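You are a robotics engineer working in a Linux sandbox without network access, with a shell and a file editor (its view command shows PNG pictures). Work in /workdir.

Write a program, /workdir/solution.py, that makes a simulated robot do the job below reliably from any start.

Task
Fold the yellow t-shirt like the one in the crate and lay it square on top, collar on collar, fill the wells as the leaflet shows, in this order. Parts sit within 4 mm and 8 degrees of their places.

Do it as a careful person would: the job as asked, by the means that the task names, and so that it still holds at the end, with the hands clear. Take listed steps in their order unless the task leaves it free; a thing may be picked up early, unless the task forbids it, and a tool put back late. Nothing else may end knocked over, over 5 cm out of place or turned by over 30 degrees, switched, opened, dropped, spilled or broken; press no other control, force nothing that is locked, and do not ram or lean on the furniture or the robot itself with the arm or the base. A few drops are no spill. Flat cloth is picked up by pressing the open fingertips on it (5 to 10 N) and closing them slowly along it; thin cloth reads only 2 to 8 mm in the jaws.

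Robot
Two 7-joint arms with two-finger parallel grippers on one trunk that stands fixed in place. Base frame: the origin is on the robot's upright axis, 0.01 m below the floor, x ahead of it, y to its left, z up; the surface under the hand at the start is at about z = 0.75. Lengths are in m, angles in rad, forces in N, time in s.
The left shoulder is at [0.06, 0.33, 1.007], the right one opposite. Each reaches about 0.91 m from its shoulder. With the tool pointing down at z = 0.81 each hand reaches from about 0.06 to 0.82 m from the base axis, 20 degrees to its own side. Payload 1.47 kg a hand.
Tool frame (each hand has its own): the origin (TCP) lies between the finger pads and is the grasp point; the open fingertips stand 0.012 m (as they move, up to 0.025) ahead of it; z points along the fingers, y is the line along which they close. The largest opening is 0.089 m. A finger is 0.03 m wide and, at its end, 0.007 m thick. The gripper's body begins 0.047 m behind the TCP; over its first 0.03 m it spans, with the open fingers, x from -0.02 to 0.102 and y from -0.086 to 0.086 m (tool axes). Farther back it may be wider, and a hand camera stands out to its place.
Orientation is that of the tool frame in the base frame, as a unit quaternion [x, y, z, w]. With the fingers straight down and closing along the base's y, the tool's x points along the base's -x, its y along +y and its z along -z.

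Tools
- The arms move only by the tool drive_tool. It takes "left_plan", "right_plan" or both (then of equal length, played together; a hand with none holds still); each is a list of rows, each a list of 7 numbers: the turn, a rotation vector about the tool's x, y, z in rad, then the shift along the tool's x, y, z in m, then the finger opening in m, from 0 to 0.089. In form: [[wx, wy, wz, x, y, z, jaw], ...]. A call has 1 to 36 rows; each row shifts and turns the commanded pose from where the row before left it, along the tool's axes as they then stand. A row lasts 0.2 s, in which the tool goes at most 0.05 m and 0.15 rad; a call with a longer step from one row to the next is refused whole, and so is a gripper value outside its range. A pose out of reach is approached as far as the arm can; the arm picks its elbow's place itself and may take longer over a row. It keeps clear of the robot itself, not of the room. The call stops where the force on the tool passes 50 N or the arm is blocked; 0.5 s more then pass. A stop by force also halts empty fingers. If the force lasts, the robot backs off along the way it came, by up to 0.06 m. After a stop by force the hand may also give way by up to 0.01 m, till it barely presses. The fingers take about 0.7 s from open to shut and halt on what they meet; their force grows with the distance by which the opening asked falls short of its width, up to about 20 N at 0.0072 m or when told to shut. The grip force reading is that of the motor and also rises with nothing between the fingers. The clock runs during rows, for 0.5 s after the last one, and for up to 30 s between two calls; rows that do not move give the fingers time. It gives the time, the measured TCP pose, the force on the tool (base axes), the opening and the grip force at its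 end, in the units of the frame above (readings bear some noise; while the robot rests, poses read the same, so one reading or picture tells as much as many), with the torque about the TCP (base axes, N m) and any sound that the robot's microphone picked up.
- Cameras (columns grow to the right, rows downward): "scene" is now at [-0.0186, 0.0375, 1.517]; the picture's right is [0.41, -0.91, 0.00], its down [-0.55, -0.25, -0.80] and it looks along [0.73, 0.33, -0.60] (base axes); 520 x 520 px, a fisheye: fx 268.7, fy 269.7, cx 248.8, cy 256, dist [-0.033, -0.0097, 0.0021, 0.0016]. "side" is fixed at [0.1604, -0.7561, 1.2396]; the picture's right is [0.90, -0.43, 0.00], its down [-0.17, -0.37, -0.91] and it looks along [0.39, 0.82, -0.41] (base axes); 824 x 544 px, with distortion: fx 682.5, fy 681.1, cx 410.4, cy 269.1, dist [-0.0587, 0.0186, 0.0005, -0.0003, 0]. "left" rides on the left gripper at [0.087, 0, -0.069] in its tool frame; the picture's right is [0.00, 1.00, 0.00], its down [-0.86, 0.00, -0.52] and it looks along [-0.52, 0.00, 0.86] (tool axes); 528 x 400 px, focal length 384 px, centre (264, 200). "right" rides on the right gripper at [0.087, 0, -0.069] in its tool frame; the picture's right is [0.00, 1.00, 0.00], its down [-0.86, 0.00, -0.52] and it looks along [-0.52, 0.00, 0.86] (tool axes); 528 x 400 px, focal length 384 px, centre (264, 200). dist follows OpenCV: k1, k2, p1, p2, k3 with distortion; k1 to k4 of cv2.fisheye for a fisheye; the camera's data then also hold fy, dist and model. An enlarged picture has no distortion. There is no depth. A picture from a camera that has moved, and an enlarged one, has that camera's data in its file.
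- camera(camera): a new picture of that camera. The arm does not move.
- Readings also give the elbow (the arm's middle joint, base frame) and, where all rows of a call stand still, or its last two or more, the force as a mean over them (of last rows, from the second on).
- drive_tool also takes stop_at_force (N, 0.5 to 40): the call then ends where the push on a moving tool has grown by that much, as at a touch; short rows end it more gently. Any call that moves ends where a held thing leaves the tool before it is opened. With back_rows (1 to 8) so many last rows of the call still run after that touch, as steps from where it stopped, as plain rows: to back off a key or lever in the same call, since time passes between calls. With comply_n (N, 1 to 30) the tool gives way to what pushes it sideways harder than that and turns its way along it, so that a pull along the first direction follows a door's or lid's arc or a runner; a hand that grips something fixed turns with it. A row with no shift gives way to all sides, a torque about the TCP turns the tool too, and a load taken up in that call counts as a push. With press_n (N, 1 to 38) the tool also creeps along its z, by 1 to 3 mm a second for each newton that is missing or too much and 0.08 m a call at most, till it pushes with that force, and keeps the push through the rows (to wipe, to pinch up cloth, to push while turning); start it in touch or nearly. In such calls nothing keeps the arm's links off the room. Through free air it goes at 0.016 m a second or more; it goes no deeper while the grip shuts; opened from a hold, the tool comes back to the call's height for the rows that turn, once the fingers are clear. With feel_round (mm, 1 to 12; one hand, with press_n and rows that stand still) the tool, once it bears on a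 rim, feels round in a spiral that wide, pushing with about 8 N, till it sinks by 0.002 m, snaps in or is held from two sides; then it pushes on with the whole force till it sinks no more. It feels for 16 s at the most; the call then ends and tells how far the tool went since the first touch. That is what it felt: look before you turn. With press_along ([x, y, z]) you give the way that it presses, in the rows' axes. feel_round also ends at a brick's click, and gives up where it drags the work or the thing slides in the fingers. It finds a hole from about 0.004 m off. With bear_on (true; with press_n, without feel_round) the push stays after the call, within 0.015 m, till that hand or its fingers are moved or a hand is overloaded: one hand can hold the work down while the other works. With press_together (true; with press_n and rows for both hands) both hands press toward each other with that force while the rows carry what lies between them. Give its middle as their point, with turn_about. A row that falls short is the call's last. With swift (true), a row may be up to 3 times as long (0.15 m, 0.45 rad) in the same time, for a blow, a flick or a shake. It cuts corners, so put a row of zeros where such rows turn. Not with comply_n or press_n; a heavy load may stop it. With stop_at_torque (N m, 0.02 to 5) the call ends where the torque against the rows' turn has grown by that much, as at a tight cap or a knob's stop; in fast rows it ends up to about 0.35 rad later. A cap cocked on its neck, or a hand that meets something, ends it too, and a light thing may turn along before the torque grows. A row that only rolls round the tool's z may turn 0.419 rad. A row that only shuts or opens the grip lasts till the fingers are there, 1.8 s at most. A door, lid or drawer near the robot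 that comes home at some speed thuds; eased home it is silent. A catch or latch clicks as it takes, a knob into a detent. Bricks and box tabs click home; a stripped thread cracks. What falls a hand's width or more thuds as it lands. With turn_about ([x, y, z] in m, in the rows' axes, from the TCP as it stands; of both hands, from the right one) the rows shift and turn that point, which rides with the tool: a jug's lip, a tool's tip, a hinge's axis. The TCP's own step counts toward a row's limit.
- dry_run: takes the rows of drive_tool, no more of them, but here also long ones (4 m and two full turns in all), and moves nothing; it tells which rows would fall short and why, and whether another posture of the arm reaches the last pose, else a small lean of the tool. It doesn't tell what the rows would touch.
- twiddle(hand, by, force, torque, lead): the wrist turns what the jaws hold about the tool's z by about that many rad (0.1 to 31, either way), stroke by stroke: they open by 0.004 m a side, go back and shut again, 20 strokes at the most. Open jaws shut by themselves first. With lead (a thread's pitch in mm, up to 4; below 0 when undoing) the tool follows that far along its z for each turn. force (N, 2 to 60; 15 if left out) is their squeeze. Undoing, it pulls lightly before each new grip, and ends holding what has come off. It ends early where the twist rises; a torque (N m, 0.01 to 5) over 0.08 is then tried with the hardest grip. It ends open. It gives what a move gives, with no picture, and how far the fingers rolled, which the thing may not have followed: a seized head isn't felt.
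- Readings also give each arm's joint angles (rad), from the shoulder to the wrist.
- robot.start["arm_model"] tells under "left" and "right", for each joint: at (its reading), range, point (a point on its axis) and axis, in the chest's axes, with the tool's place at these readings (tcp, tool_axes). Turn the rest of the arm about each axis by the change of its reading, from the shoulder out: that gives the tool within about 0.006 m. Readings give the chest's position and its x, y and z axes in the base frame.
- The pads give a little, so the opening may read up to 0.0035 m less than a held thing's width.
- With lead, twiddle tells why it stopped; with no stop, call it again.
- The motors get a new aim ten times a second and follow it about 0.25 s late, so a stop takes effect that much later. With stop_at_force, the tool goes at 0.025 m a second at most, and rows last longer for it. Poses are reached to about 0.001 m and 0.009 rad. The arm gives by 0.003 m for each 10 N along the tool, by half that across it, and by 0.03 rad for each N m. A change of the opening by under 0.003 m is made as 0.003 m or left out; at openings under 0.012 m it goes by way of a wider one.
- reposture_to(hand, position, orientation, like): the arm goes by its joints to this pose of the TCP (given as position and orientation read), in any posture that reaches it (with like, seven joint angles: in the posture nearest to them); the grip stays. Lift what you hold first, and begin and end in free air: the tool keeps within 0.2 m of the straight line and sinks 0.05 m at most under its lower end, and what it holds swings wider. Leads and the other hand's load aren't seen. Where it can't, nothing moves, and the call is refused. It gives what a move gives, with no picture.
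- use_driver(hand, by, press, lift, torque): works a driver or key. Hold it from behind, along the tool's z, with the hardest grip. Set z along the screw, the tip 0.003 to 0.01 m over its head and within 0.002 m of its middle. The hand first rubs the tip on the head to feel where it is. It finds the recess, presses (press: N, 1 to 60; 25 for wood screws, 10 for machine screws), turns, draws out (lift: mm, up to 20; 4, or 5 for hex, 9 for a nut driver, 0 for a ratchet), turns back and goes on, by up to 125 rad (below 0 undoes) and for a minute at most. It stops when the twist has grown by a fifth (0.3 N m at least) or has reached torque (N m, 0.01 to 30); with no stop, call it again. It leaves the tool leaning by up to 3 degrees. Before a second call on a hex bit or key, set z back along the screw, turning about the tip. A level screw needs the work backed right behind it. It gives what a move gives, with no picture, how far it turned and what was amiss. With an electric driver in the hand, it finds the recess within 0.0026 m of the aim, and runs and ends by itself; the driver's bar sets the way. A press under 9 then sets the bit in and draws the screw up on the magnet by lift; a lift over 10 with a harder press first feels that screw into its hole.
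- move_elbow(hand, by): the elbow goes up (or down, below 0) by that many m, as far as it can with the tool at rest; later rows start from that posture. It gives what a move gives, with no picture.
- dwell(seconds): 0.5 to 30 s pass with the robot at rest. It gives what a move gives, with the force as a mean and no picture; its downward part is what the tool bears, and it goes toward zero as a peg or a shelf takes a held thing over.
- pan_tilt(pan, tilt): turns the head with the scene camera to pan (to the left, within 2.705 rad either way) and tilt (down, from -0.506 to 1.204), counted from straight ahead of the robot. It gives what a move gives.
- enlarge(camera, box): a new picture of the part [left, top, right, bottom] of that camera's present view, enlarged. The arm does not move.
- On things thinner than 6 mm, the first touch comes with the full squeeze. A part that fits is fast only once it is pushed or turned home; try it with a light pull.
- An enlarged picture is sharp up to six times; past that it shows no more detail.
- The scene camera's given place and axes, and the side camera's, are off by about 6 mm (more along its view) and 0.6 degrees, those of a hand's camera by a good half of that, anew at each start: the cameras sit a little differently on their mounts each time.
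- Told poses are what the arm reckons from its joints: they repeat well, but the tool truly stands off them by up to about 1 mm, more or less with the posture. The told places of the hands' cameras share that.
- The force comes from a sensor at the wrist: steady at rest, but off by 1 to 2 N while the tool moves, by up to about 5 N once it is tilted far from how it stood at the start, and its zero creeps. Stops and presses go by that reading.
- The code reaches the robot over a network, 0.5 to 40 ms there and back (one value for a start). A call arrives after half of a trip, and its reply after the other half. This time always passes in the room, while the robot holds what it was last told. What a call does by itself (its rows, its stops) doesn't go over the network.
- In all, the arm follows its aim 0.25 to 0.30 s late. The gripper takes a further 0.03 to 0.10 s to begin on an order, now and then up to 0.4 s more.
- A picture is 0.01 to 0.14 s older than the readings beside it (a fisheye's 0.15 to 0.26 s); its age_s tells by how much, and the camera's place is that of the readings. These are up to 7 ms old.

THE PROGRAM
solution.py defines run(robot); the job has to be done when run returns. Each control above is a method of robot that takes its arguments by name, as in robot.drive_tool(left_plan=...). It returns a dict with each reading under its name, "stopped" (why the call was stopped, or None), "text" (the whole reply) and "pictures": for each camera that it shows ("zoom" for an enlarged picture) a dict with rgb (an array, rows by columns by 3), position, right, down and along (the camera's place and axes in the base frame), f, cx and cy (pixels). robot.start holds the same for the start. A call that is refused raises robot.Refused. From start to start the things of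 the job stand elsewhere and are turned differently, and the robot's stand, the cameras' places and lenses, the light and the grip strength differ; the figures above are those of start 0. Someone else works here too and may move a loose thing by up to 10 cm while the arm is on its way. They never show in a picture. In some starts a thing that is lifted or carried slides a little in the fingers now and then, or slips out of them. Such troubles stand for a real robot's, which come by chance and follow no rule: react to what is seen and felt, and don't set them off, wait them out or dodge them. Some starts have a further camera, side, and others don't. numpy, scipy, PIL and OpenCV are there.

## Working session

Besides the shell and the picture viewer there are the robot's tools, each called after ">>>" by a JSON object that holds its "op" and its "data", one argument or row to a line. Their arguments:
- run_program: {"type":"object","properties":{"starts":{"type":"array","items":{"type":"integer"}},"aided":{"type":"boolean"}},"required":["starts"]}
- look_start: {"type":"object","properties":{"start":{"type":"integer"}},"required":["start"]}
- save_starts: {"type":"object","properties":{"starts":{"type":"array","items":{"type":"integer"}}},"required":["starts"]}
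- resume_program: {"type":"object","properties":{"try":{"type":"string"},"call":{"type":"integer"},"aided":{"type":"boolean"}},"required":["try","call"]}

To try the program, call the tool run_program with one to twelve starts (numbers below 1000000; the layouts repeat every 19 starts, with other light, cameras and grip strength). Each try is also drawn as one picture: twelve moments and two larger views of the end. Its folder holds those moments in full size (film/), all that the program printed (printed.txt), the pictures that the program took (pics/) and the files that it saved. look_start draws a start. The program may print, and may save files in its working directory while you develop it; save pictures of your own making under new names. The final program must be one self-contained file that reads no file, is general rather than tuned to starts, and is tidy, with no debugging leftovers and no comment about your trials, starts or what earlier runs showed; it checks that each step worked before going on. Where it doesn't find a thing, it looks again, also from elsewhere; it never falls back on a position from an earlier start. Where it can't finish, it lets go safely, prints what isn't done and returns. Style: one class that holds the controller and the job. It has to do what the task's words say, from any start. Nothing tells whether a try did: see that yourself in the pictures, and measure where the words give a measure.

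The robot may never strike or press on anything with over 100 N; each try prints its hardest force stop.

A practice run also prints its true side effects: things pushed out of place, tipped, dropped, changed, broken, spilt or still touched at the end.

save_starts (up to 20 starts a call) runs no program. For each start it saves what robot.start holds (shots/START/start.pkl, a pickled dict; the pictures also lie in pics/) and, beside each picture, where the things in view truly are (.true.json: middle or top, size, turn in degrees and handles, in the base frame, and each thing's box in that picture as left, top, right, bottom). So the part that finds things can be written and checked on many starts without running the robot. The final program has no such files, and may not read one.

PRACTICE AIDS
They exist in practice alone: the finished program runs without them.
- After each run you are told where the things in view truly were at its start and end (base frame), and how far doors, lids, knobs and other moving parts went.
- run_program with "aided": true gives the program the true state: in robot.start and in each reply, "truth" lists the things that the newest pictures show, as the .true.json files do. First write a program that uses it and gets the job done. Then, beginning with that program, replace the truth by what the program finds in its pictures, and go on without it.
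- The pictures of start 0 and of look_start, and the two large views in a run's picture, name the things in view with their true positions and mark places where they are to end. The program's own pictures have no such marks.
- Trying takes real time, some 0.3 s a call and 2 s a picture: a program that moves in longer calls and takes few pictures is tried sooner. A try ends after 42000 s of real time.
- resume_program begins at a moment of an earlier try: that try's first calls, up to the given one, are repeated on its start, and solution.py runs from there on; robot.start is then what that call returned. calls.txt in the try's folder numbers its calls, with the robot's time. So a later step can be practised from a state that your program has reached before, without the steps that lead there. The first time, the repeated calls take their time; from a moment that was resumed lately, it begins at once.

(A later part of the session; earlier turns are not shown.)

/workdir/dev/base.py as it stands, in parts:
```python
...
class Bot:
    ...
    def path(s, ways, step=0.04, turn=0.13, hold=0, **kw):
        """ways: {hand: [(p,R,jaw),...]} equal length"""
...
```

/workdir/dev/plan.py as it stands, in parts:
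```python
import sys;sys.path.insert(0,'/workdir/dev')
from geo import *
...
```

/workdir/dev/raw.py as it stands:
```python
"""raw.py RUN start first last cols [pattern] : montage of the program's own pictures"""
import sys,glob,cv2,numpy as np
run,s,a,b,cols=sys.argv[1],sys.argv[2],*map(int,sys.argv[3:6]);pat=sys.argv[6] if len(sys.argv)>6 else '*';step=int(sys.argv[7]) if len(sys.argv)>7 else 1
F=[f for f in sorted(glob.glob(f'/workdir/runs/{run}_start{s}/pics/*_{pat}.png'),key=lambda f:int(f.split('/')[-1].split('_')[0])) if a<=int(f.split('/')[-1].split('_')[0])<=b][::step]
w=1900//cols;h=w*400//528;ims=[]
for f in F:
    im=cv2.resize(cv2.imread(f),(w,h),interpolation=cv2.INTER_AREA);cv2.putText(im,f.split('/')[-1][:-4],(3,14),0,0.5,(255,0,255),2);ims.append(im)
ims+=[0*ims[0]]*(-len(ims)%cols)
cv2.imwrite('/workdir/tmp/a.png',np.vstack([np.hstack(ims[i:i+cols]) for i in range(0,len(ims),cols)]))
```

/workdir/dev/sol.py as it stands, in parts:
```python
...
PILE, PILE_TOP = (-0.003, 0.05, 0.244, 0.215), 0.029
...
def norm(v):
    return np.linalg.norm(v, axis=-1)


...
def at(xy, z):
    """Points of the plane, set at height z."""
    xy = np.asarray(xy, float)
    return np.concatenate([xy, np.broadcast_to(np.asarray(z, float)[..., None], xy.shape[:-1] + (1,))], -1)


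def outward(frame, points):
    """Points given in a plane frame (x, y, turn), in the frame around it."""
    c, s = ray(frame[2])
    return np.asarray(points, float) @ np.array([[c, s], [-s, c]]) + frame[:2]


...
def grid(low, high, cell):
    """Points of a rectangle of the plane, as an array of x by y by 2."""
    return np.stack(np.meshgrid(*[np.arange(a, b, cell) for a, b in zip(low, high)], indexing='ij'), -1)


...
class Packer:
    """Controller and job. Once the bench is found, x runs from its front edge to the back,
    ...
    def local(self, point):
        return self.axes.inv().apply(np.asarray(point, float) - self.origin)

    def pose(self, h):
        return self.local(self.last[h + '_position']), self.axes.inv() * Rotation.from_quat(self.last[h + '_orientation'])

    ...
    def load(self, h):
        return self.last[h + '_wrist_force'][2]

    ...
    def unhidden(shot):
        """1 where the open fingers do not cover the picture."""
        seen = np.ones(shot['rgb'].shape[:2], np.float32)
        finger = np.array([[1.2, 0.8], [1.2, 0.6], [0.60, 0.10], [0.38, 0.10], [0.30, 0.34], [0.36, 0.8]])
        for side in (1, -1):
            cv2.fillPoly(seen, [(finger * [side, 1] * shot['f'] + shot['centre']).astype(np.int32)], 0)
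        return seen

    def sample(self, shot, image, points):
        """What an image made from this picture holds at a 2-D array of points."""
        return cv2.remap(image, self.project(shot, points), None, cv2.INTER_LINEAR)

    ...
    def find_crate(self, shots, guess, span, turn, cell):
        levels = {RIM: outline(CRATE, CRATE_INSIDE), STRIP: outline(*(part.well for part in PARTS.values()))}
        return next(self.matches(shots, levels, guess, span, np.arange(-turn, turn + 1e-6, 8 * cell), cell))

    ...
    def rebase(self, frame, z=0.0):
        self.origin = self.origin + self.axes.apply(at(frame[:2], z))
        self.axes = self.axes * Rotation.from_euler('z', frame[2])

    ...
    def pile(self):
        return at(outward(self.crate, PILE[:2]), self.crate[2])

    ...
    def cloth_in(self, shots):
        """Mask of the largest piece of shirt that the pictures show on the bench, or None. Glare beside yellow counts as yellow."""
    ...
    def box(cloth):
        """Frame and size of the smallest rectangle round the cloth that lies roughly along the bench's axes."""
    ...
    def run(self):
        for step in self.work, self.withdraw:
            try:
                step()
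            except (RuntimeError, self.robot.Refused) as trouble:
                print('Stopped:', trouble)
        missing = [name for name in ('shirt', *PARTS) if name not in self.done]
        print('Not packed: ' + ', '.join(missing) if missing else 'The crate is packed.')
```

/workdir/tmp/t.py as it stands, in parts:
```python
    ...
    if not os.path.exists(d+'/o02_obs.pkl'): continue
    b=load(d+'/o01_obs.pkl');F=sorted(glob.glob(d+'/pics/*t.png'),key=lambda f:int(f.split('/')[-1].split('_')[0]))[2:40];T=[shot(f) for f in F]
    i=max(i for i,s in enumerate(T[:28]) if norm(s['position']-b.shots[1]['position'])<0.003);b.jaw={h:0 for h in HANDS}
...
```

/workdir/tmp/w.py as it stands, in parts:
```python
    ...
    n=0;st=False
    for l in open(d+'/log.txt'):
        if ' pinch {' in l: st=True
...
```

View /workdir/tmp/a.png

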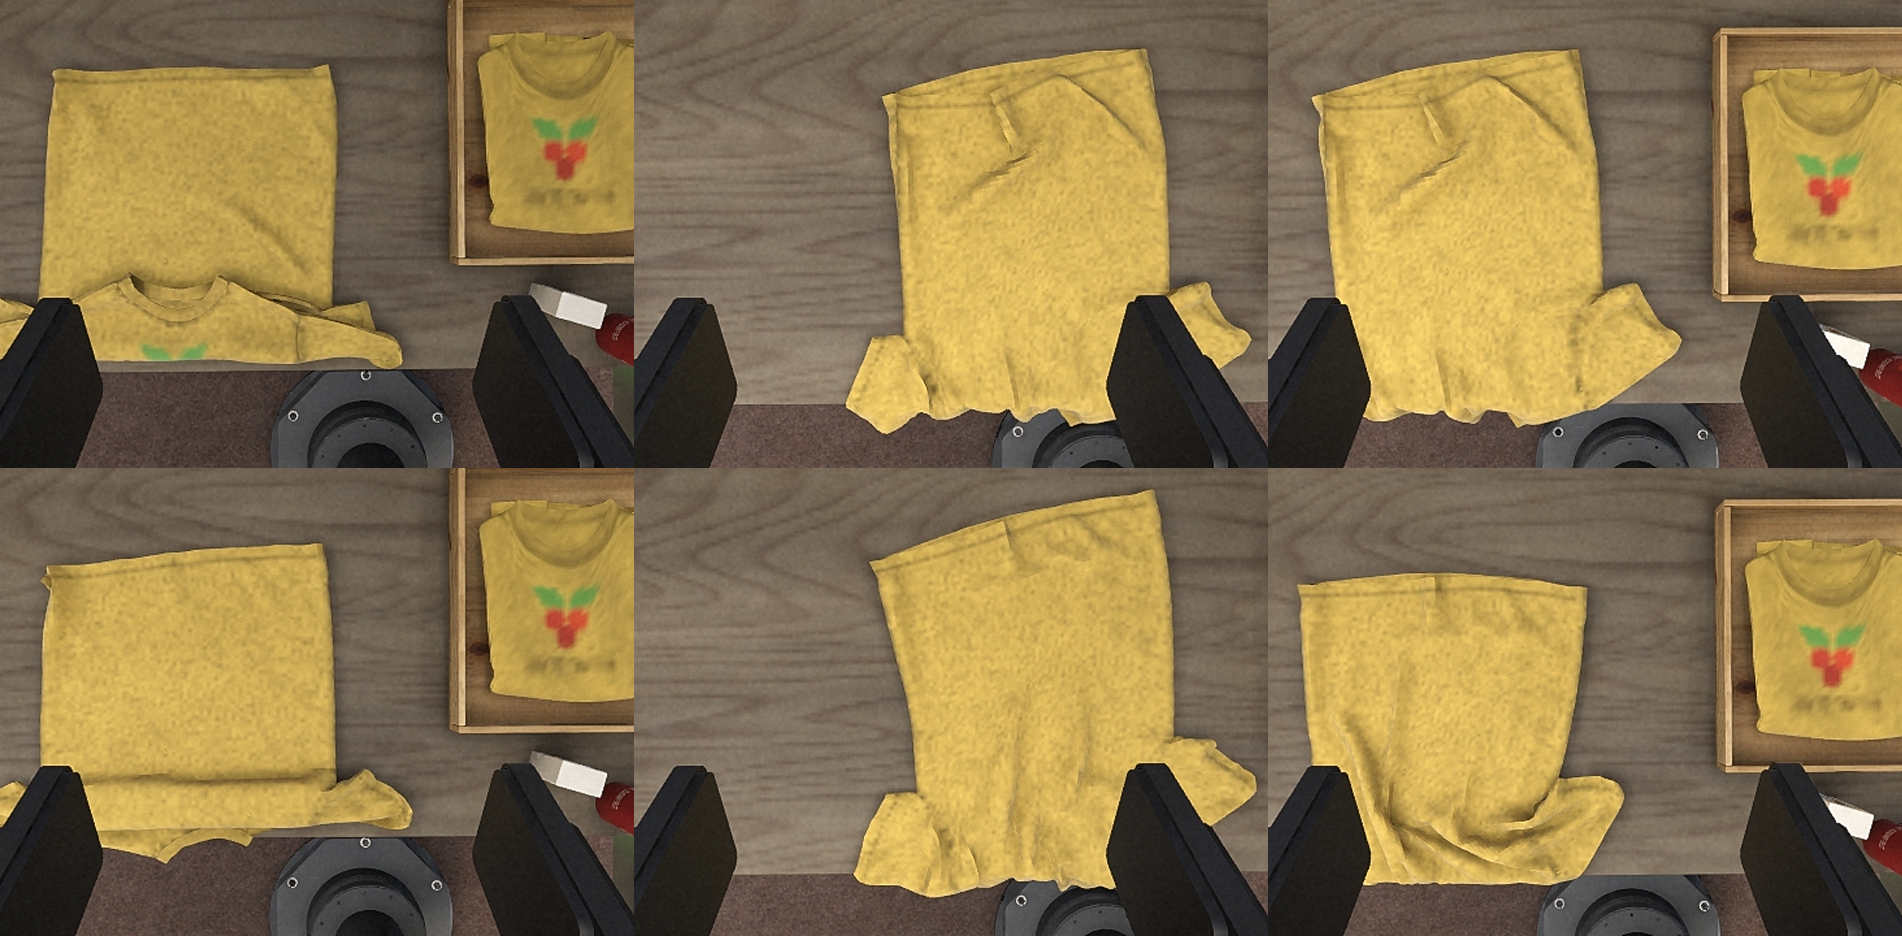

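```bash
cd /workdir && cat > dev/map.sh <<'E'
cd /workdir/runs/$1_start$2; paste -d: <(ls pics | grep png | grep -v '^000' | sort -n | sed 's/.png//') <(grep -E 'camera|enlarge' calls.txt | awk '{print $1"@"int($2)}') | sed -n "${3:-1},${4:-999}p" | tr '\n' ' '
E
bash dev/map.sh 047 2011 24 50; echo; bash dev/map.sh 047 2008 14; python dev/raw.py 047 2008 225 2000 7
```

```text
135_left:113@153 140_left:117@156 155_left:130@183 160_left:134@186 183_left:154@222 187_left:158@227 202_left:171@250 206_left:175@253 230_left:196@290 234_left:200@293 245_zoom:210@315 257_left:221@332 261_left:225@336 294_left:255@390 298_left:259@394 310_zoom:270@416 322_left:281@435 326_left:285@438 358_left:315@492 362_left:319@497 371_left:327@509 375_left:331@512 409_left:363@567 413_left:367@572 421_right:375@582 425_right:379@587 428_right:382@589 
067_right:56@73 075_left:62@82 078_left:65@84 084_right:70@90 087_right:73@92 091_right:76@95 096_left:80@99 102_right:85@110 107_right:89@117 111_right:92@122 129_left:107@145 133_left:111@151 136_left:113@153 152_left:127@182 157_left:131@189 159_left:133@191 175_left:147@223 180_left:151@230 182_left:153@231 209_right:177@279 222_right:189@296 236_right:202@315 243_left:208@325 246_left:211@327 254_right:219@338 259_right:223@344 262_right:226@346 265_right:229@348 269_left:233@352 275_right:238@361 279_right:242@364 283_right:246@367 287_right:250@370 294_left:256@379 298_left:260@383 302_left:264@386 306_left:268@392 309_left:271@394 335_right:295@423 339_right:299@429 342_right:302@431 345_right:305@433 349_left:309@437 355_right:314@445 359_right:318@448 363_right:322@453 367_right:326@456 373_left:332@466 378_left:336@469 382_left:340@472 386_left:344@479 389_left:347@481 406_right:363@513 410_right:367@519 414_right:370@521 417_right:373@523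 421_left:377@527 426_right:382@536 430_right:386@539 434_right:390@542 438_right:394@545 445_left:400@555 449_left:404@558 453_left:408@561 457_left:412@569 460_left:415@571 
```

View /workdir/tmp/a.png

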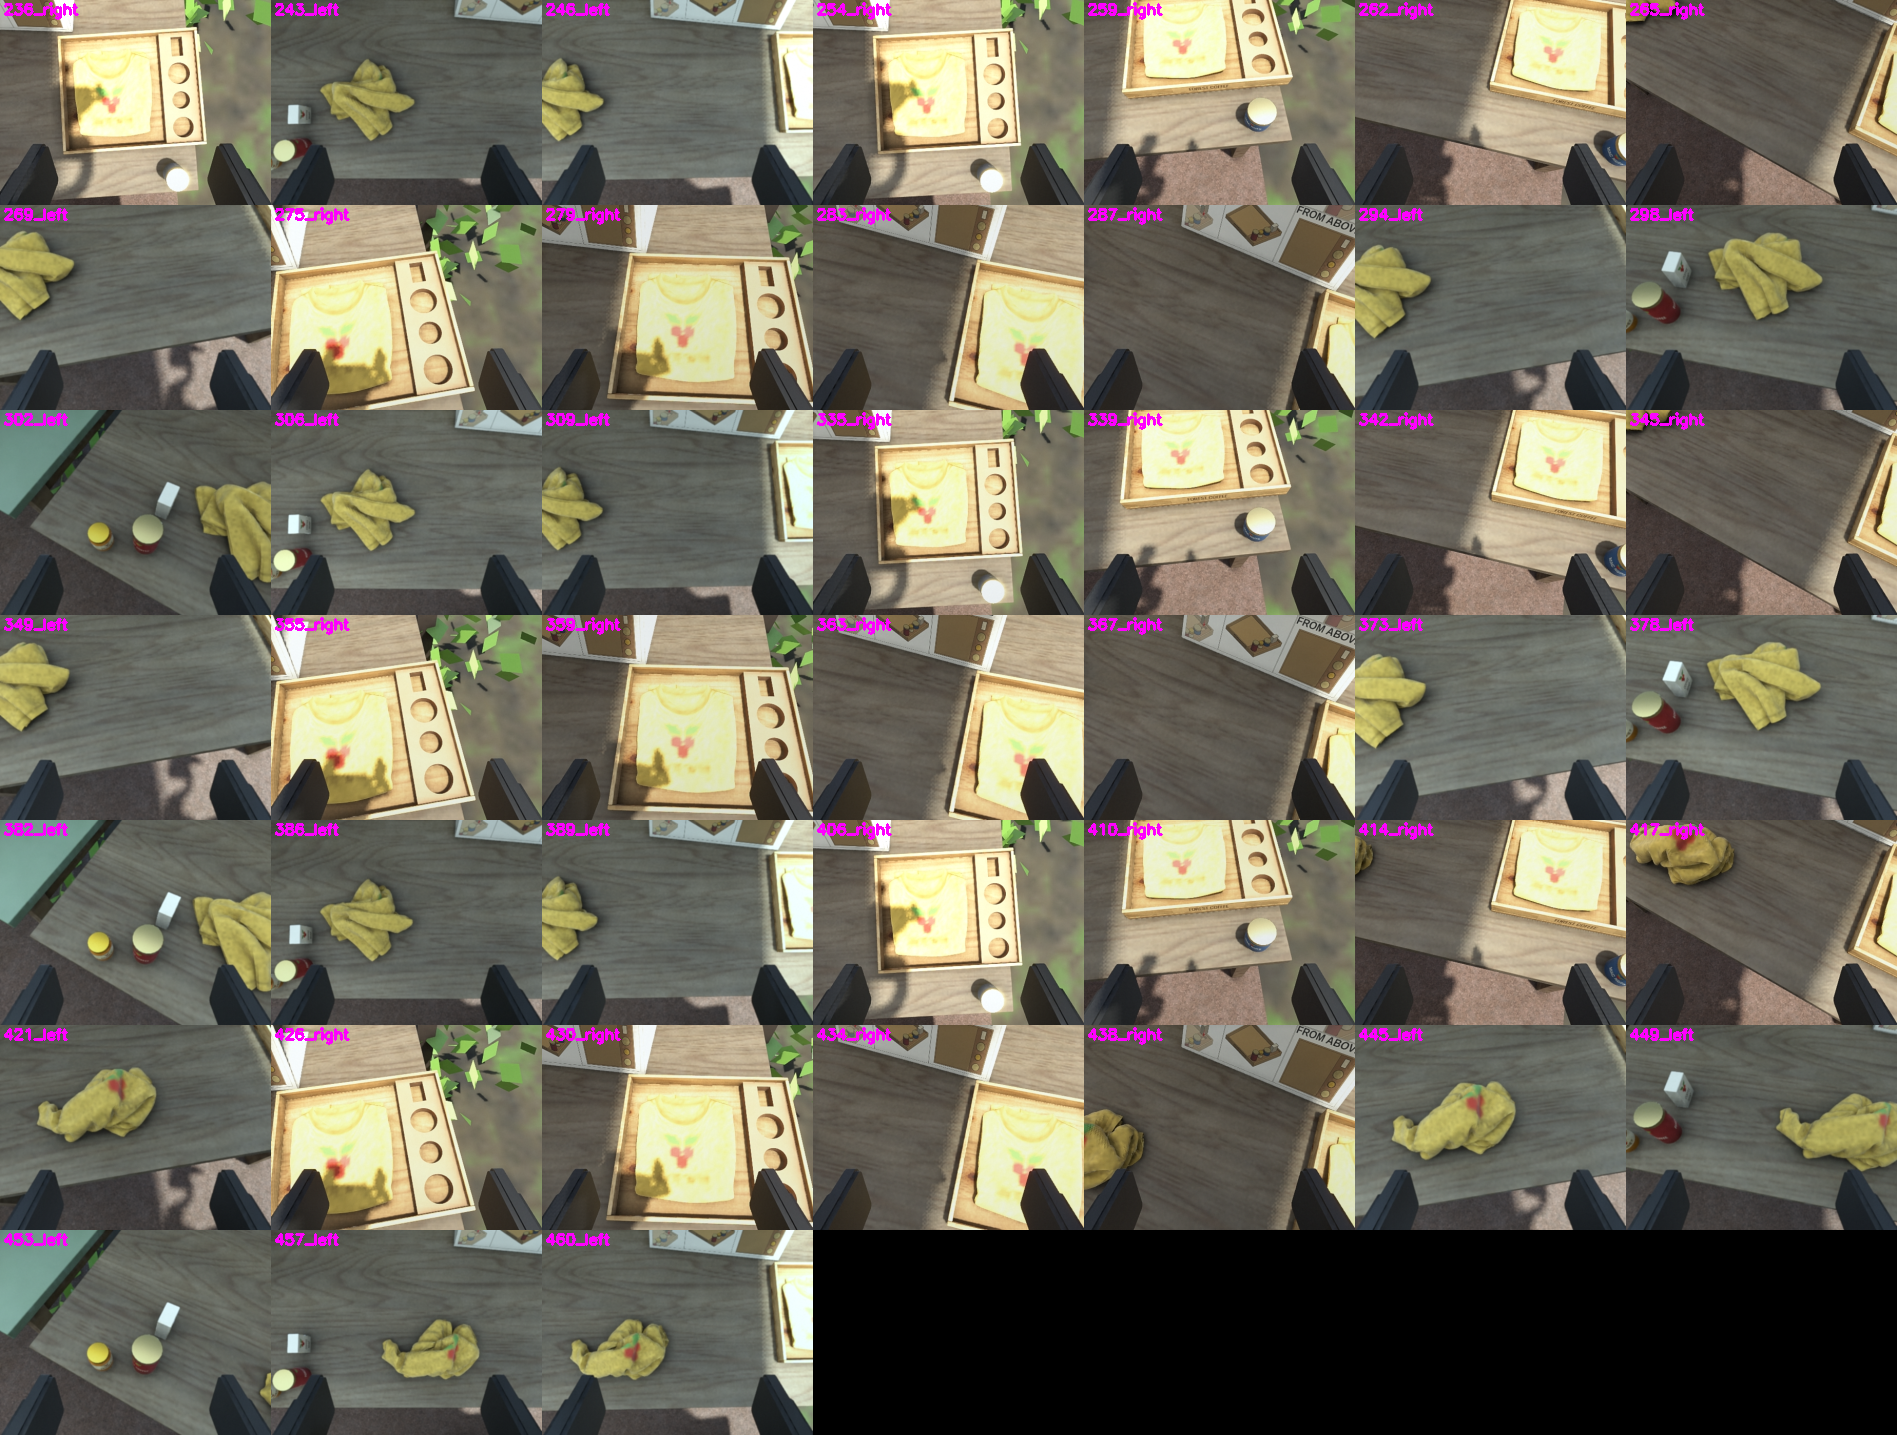

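```bash
cd /workdir && cat dev/stands.py dev/geo.py dev/plan.py; ls shots | wc -l; cat > dev/fin.py <<'E'
"""fin.py RUNGLOB cols : the pile before and after, rectified, from the program's own pictures (clean runs)"""
import sys,glob,json,cv2,numpy as np
sys.path.insert(0,'/workdir/dev')
from sol import *
def shot(f):
    j=json.load(open(f[:-3]+'json'))
    return dict(hand='left',rgb=cv2.imread(f)[...,::-1].copy(),f=j['f'],position=np.array(j['position']),centre=np.array([j['cx'],j['cy']])-0.5,axes=np.array([j['right'],j['down'],j['along']]).T)
class R: start={}
cols=int(sys.argv[2]);cell=0.32*cols/1900;ims=[]
for pat in sys.argv[1].split(','):
  for d in sorted(glob.glob('/workdir/runs/'+pat)):
    if 'is packed' not in open(d+'/printed.txt').read()+''.join(open(f).read() for f in glob.glob(d+'/log.txt')): continue
    F=sorted([f for f in glob.glob(d+'/pics/*t.png')],key=lambda f:int(f.split('/')[-1].split('_')[0]));S=[shot(f) for f in F]
    b=Packer(R);best=None
    for i in range(len(S)-1):      # the two looks at the pile meet 0.45 ahead of both cameras
        a,c=[s['position']+0.45*s['axes'][:,2] for s in S[i:i+2]]
        if norm(a-c)<0.012 and 0.2<S[i]['axes'][:,0]@S[i+1]['axes'][:,0]<0.55 and abs(S[i]['axes'][2,2]-S[i+1]['axes'][2,2])<0.15: best=i,(a+c)/2
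    i,p=best;b.origin=p-[0,0,0.043];sh=S[i:i+2]
    b.crate=b.find_crate(sh,np.array([0,-0.05,0.]),0.08,1.0,0.003)[0];b.crate=b.find_crate(sh,b.crate,0.012,0.024,0.001)[0]
    XY=outward(b.pile(),grid((-0.17,-0.16),(0.17,0.16),cell));tot=cnt=0
    for s in sh:
        w=b.sample(s,cv2.distanceTransform(np.pad(b.unhidden(s)[1:-1,1:-1],1).astype(np.uint8),cv2.DIST_L2,3),at(XY,0.04)).astype(float)**10
        tot=tot+w[...,None]*b.sample(s,s['rgb'],at(XY,0.04));cnt=cnt+w
    im=np.ascontiguousarray((tot/np.maximum(cnt,1e-9)[...,None]).astype(np.uint8)[::-1,::-1,::-1])
    for m,c in ((0,(0,160,0)),(0.025,(0,0,255))):
        cv2.rectangle(im,*[((np.array([0.16,0.17])+s*(np.array(PILE[:1:-1])/2+m))/cell).astype(int).tolist() for s in(-1,1)],c,1)
    cv2.putText(im,d.split('start')[-1],(3,16),0,0.6,(255,0,255),2);ims.append(im)
ims+=[0*ims[0]]*(-len(ims)%cols)
cv2.imwrite('/workdir/tmp/a.png',np.vstack([np.hstack(ims[i:i+cols]) for i in range(0,len(ims),cols)]))
E
cat src/[0-9]*.py > dev/sol.py; python dev/fin.py '047_*' 4
```

```text
import sys;sys.path.insert(0,'/workdir/dev')
from off import *
from collections import Counter,defaultdict
D={}
for s in map(int,os.listdir('/workdir/shots')):
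    T={}
    for f in glob.glob(f'/workdir/shots/{s}/pics/*.true.json'):
        for t in json.load(open(f))['things']: T[t['name']]=t
    D[s]=T
ref=defaultdict(dict)
for s,T in D.items():
    if 'gift crate' in T:
        c=T['gift crate'];a=wrap(np.radians(c['yaw'])+np.pi/2);F=at(outward(at(c['centre'][:2],a),[-0.28,0.1855]),a)
        ref[s%19].update({n:inward(F,t['centre'][:2]) for n,t in T.items()})
C=defaultdict(lambda:defaultdict(list))
for s,T in sorted(D.items()):
    k=[n for n in T if n in ref[s%19]]
    if len(k)<2: C[s%19]['?'].append(s);continue
    A=np.array([T[n]['centre'][:2] for n in k]);B=np.array([ref[s%19][n] for n in k])
    a=np.angle((((A-A.mean(0))@[1,1j])*np.conj((B-B.mean(0))@[1,1j])).sum());o=A.mean(0)-outward(np.array([0,0,a]),B.mean(0))
    v=np.array([np.degrees(a),*100*inward(at(o,a),[[.06,.33],[.06,-.33]]).ravel()]).round().astype(int)
    key=next((q for q in C[s%19] if q!='?' and abs(v-q).max()<3),tuple(v.tolist()));C[s%19][key].append(s)
for l in sorted(C): print(l,*[f'{k}x{len(v)}:{v[-1]}'.replace(',','') for k,v in C[l].items()])
import sys;sys.path.insert(0,'/workdir/dev')
from off import *
def world(s):
    T={}
    for f in glob.glob(f'/workdir/shots/{s}/pics/*.true.json'):
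        for t in json.load(open(f))['things']: T[t['name']]=t
    if 'gift crate' not in T: return None
    c=T['gift crate'];a=wrap(np.radians(c['yaw'])+np.pi/2,np.pi)
    b=Packer(type('R',(),dict(start=pickle.load(open(f'/workdir/shots/{s}/start.pkl','rb')))));b.origin[2]=c['foot_top_z'][0]
    b.rebase(at(outward(at(c['centre'][:2],a),[-0.28,0.1855]),a));b.crate=np.array([0.28,-0.1855,0])
    b.parts={n:at(b.local(T[n]['centre'])[:2],np.radians(T[n]['yaw'])-a) for n in PARTS if n in T}
    b.heap=b.local(T['yellow t-shirt']['centre'])[:2] if 'yellow t-shirt' in T else None
    return b
if __name__=='__main__':
  for s in sorted(map(int,os.listdir('/workdir/shots')),key=lambda s:(s%19,s)):
    if s%19 in (0,1,4,6,9,17):
        b=world(s)
        if b: print(s%19,s,round(b.axes.as_rotvec()[2],2),*[(100*b.shoulder(h)[:2]).astype(int) for h in HANDS],'|',*[(100*p[:2]).astype(int) for p in b.parts.values()],b.heap)
import sys;sys.path.insert(0,'/workdir/dev')
from geo import *
from cm import load
seen=set()
for s in sorted(map(int,os.listdir('/workdir/shots')),key=lambda s:(s%19,s)):
    b=world(s)
    if b and (s%19,round(b.shoulder("left")[1]/.05),round(b.shoulder("left")[0]/.05)) not in seen and len(b.parts)==4:
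        seen.add((s%19,round(b.shoulder("left")[1]/.05),round(b.shoulder("left")[0]/.05)));print('\n',s%19,end=' ');b.note=lambda *w:print(np.round(w[1:],2),end='');b.plan_bench();b.cloth=norm(b.bench-b.heap)<0.11
        for name in sorted(b.parts, key=lambda name: b.parts[name][1]):
            if b.intrusion(name, b.parts[name][:2]) > 0:
                g=b.free_spot(name,b.parts[name][:2])
                try: pl=b.plan_grip(name,g,0.0)[0][0]
                except Exception as e: pl=e
                print(' ',name[0],*(100*g[:2]).astype(int),pl,end='');b.parts[name]=g
146
```

View /workdir/tmp/a.png

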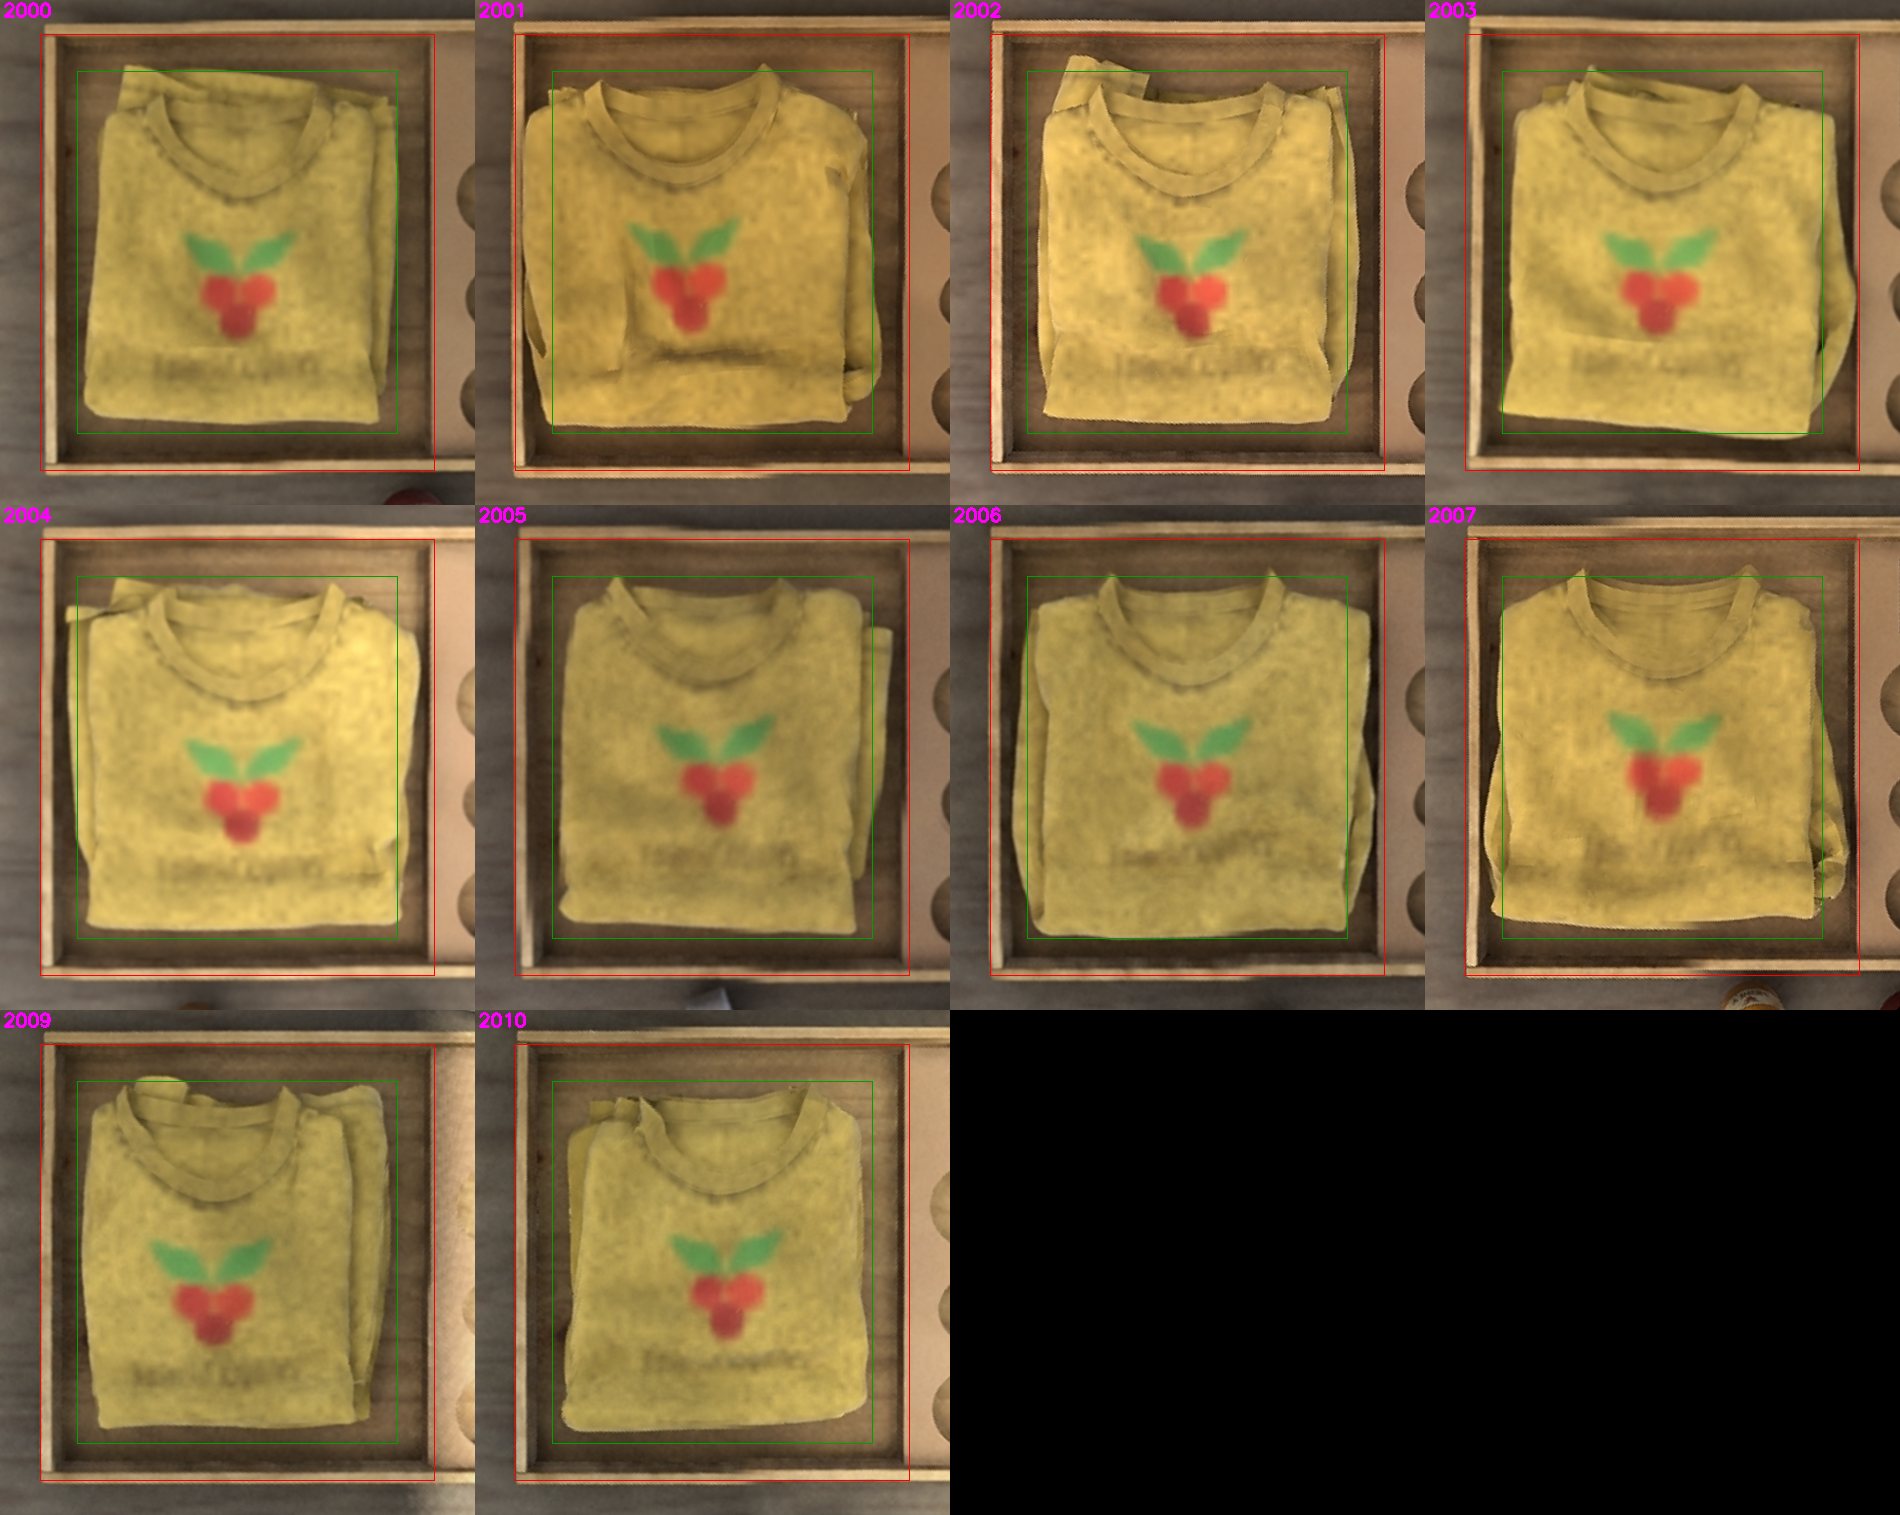

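```bash
cd /workdir && cat > dev/stage.py <<'E'
"""stage.py RUNGLOB cols [n] : (n views before the strip) strip | packet | pile, rectified, from the program's own pictures"""
import sys,glob,json,cv2,numpy as np
sys.path.insert(0,'/workdir/dev')
from sol import *
def shot(f):
    j=json.load(open(f[:-3]+'json'))
    return dict(hand='left',name=f.split('/')[-1][:-4],rgb=cv2.imread(f)[...,::-1].copy(),f=j['f'],position=np.array(j['position']),centre=np.array([j['cx'],j['cy']])-0.5,axes=np.array([j['right'],j['down'],j['along']]).T)
class R: start={}
def view(b,sh,frame,hx,hy,z,cell,box=True):
    XY=outward(frame,grid((-hx,-hy),(hx,hy),cell));tot=cnt=0
    for s in sh:
        w=b.sample(s,cv2.distanceTransform(np.pad(b.unhidden(s)[1:-1,1:-1],1).astype(np.uint8),cv2.DIST_L2,3),at(XY,z)).astype(float)**10
        tot=tot+w[...,None]*b.sample(s,s['rgb'],at(XY,z));cnt=cnt+w
    im=np.ascontiguousarray((tot/np.maximum(cnt,1e-9)[...,None]).astype(np.uint8)[::-1,::-1,::-1])
    cv2.rectangle(im,*[((np.array([hy,hx])+s*np.array([PILE[3]/2,PILE[2]/2 if box else 1]))/cell).astype(int).tolist() for s in(-1,1)],(0,160,0),1)
    return im
def stages(d):
    F=sorted([f for f in glob.glob(d+'/pics/*t.png')],key=lambda f:int(f.split('/')[-1].split('_')[0]));S=[shot(f) for f in F]
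    S=[s for i,s in enumerate(S) if not i or norm(s['position']-S[i-1]['position'])>0.003]
    b=Packer(R);best=None
    for i in range(len(S)-1):
        a,c=[s['position']+0.45*s['axes'][:,2] for s in S[i:i+2]]
        if norm(a-c)<0.012 and 0.2<S[i]['axes'][:,0]@S[i+1]['axes'][:,0]<0.55 and abs(S[i]['axes'][2,2]-S[i+1]['axes'][2,2])<0.15: best=i,(a+c)/2
    if not best: return None
    i,p=best;b.origin=p-[0,0,0.043];sh=S[i:i+2]
    c=b.find_crate(sh,np.array([0,-0.05,0.]),0.08,1.0,0.003)[0];c=b.find_crate(sh,c,0.012,0.024,0.001)[0]
    b.rebase(at(outward(c,[-0.33,0.1855]),c[2]));b.crate=np.array([0.33,-0.1855,0])
    def pairs(dist):
        out=[]
        for k in range(14,i-1):
            a,c=[b.local(s['position']+dist*s['axes'][:,2]) for s in S[k:k+2]]
            if abs(a[2])<0.02 and abs(c[2])<0.02 and abs(a[1]-c[1]-0.4*dist)<0.008 and all('left' in s['name'] for s in S[k:k+2]): out.append(S[k:k+2])
        return out
    return b,pairs(0.6),pairs(0.45),sh
if __name__=='__main__':
  cols=int(sys.argv[2]);n=int(sys.argv[3]) if len(sys.argv)>3 else 0;cell=(0.9+0.42*n)*cols/1900;ims=[]
  for pat in sys.argv[1].split(','):
    for d in sorted(glob.glob('/workdir/runs/'+pat)):
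        st=stages(d)
        if not st: continue
        b,obs,pk,sh=st;row=[]
        fr=b.box(b.bench[b.cloth_in(obs[-1])])[0]
        row=[view(b,o,fr,0.25,0.21,0.005,cell,0) for o in obs[len(obs)-1-n:-1]]+[view(b,obs[-1],fr,0.25,0.15,0.008,cell,0)]
        fr=b.box(b.bench[b.cloth_in(pk[-1])])[0]
        two=[view(b,pk[-1],fr,0.25,0.15,0.012,cell),view(b,sh,b.pile(),0.25,0.15,0.04,cell)]
        im=np.hstack(row+two);cv2.putText(im,d.split('start')[-1],(3,16),0,0.6,(255,0,255),2);ims.append(im)
  ims+=[0*ims[0]]*(-len(ims)%cols)
  cv2.imwrite('/workdir/tmp/a.png',np.vstack([np.hstack(ims[i:i+cols]) for i in range(0,len(ims),cols)]))
E
python dev/stage.py '047_*' 3
```

```text
Traceback (most recent call last):
  File "/workdir/dev/stage.py", line 47, in <module>
    ims+=[0*ims[0]]*(-len(ims)%cols)
            ~~~^^^
IndexError: list index out of range
```

View /workdir/tmp/a.png

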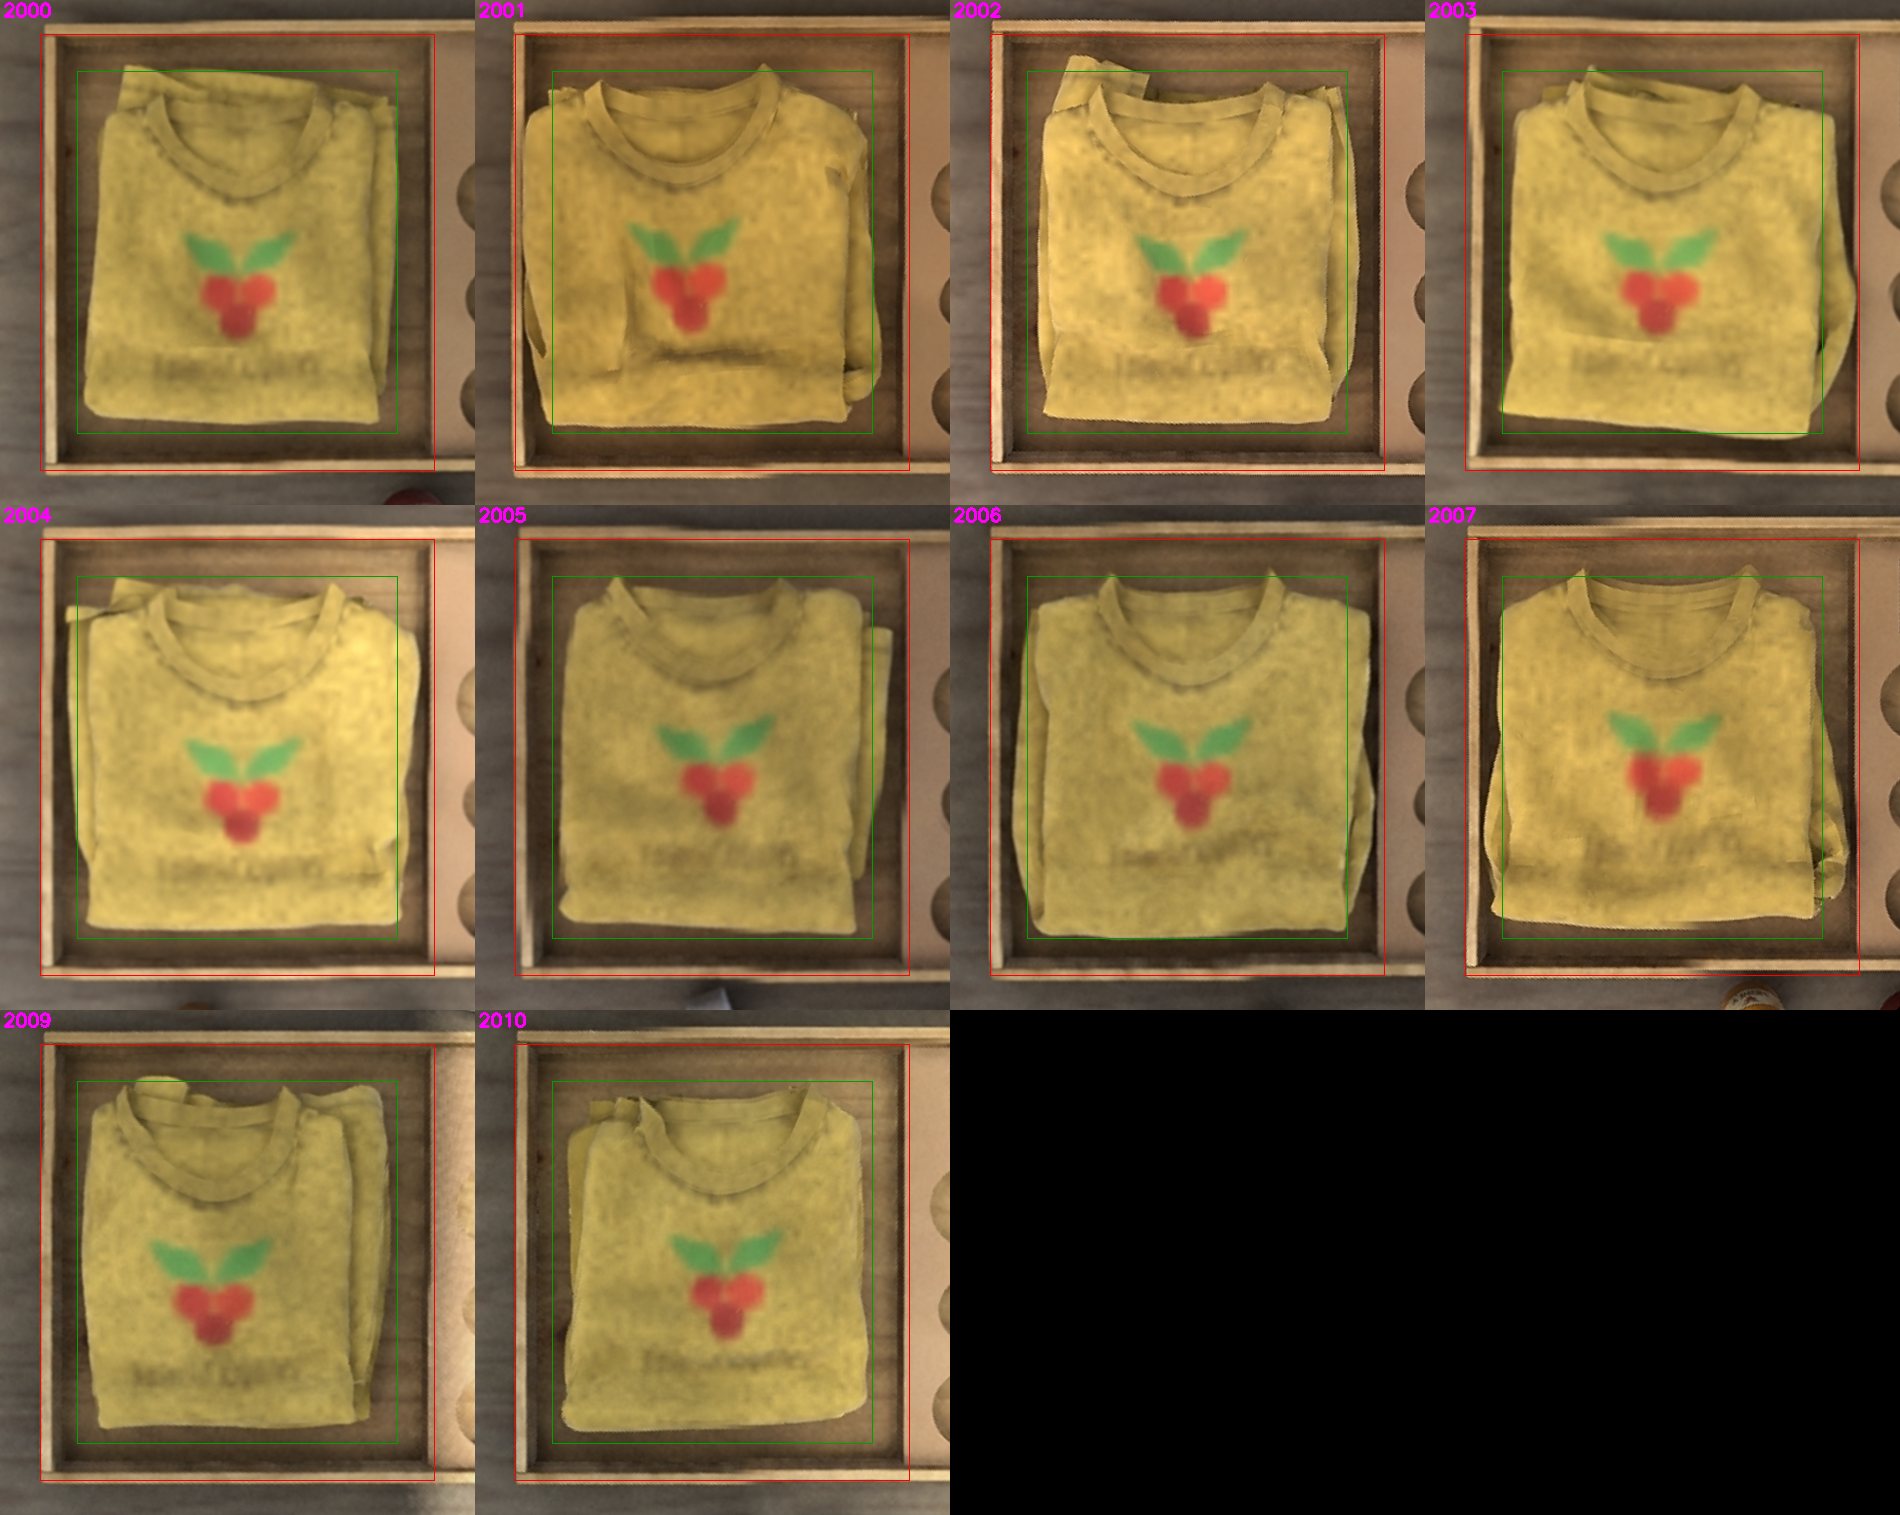

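```bash
cd /workdir && sed -i '/S=\[s for i,s in enumerate(S) if not i/d' dev/stage.py && python dev/stage.py '047_*' 3 && echo ok
```

```text
ok
```

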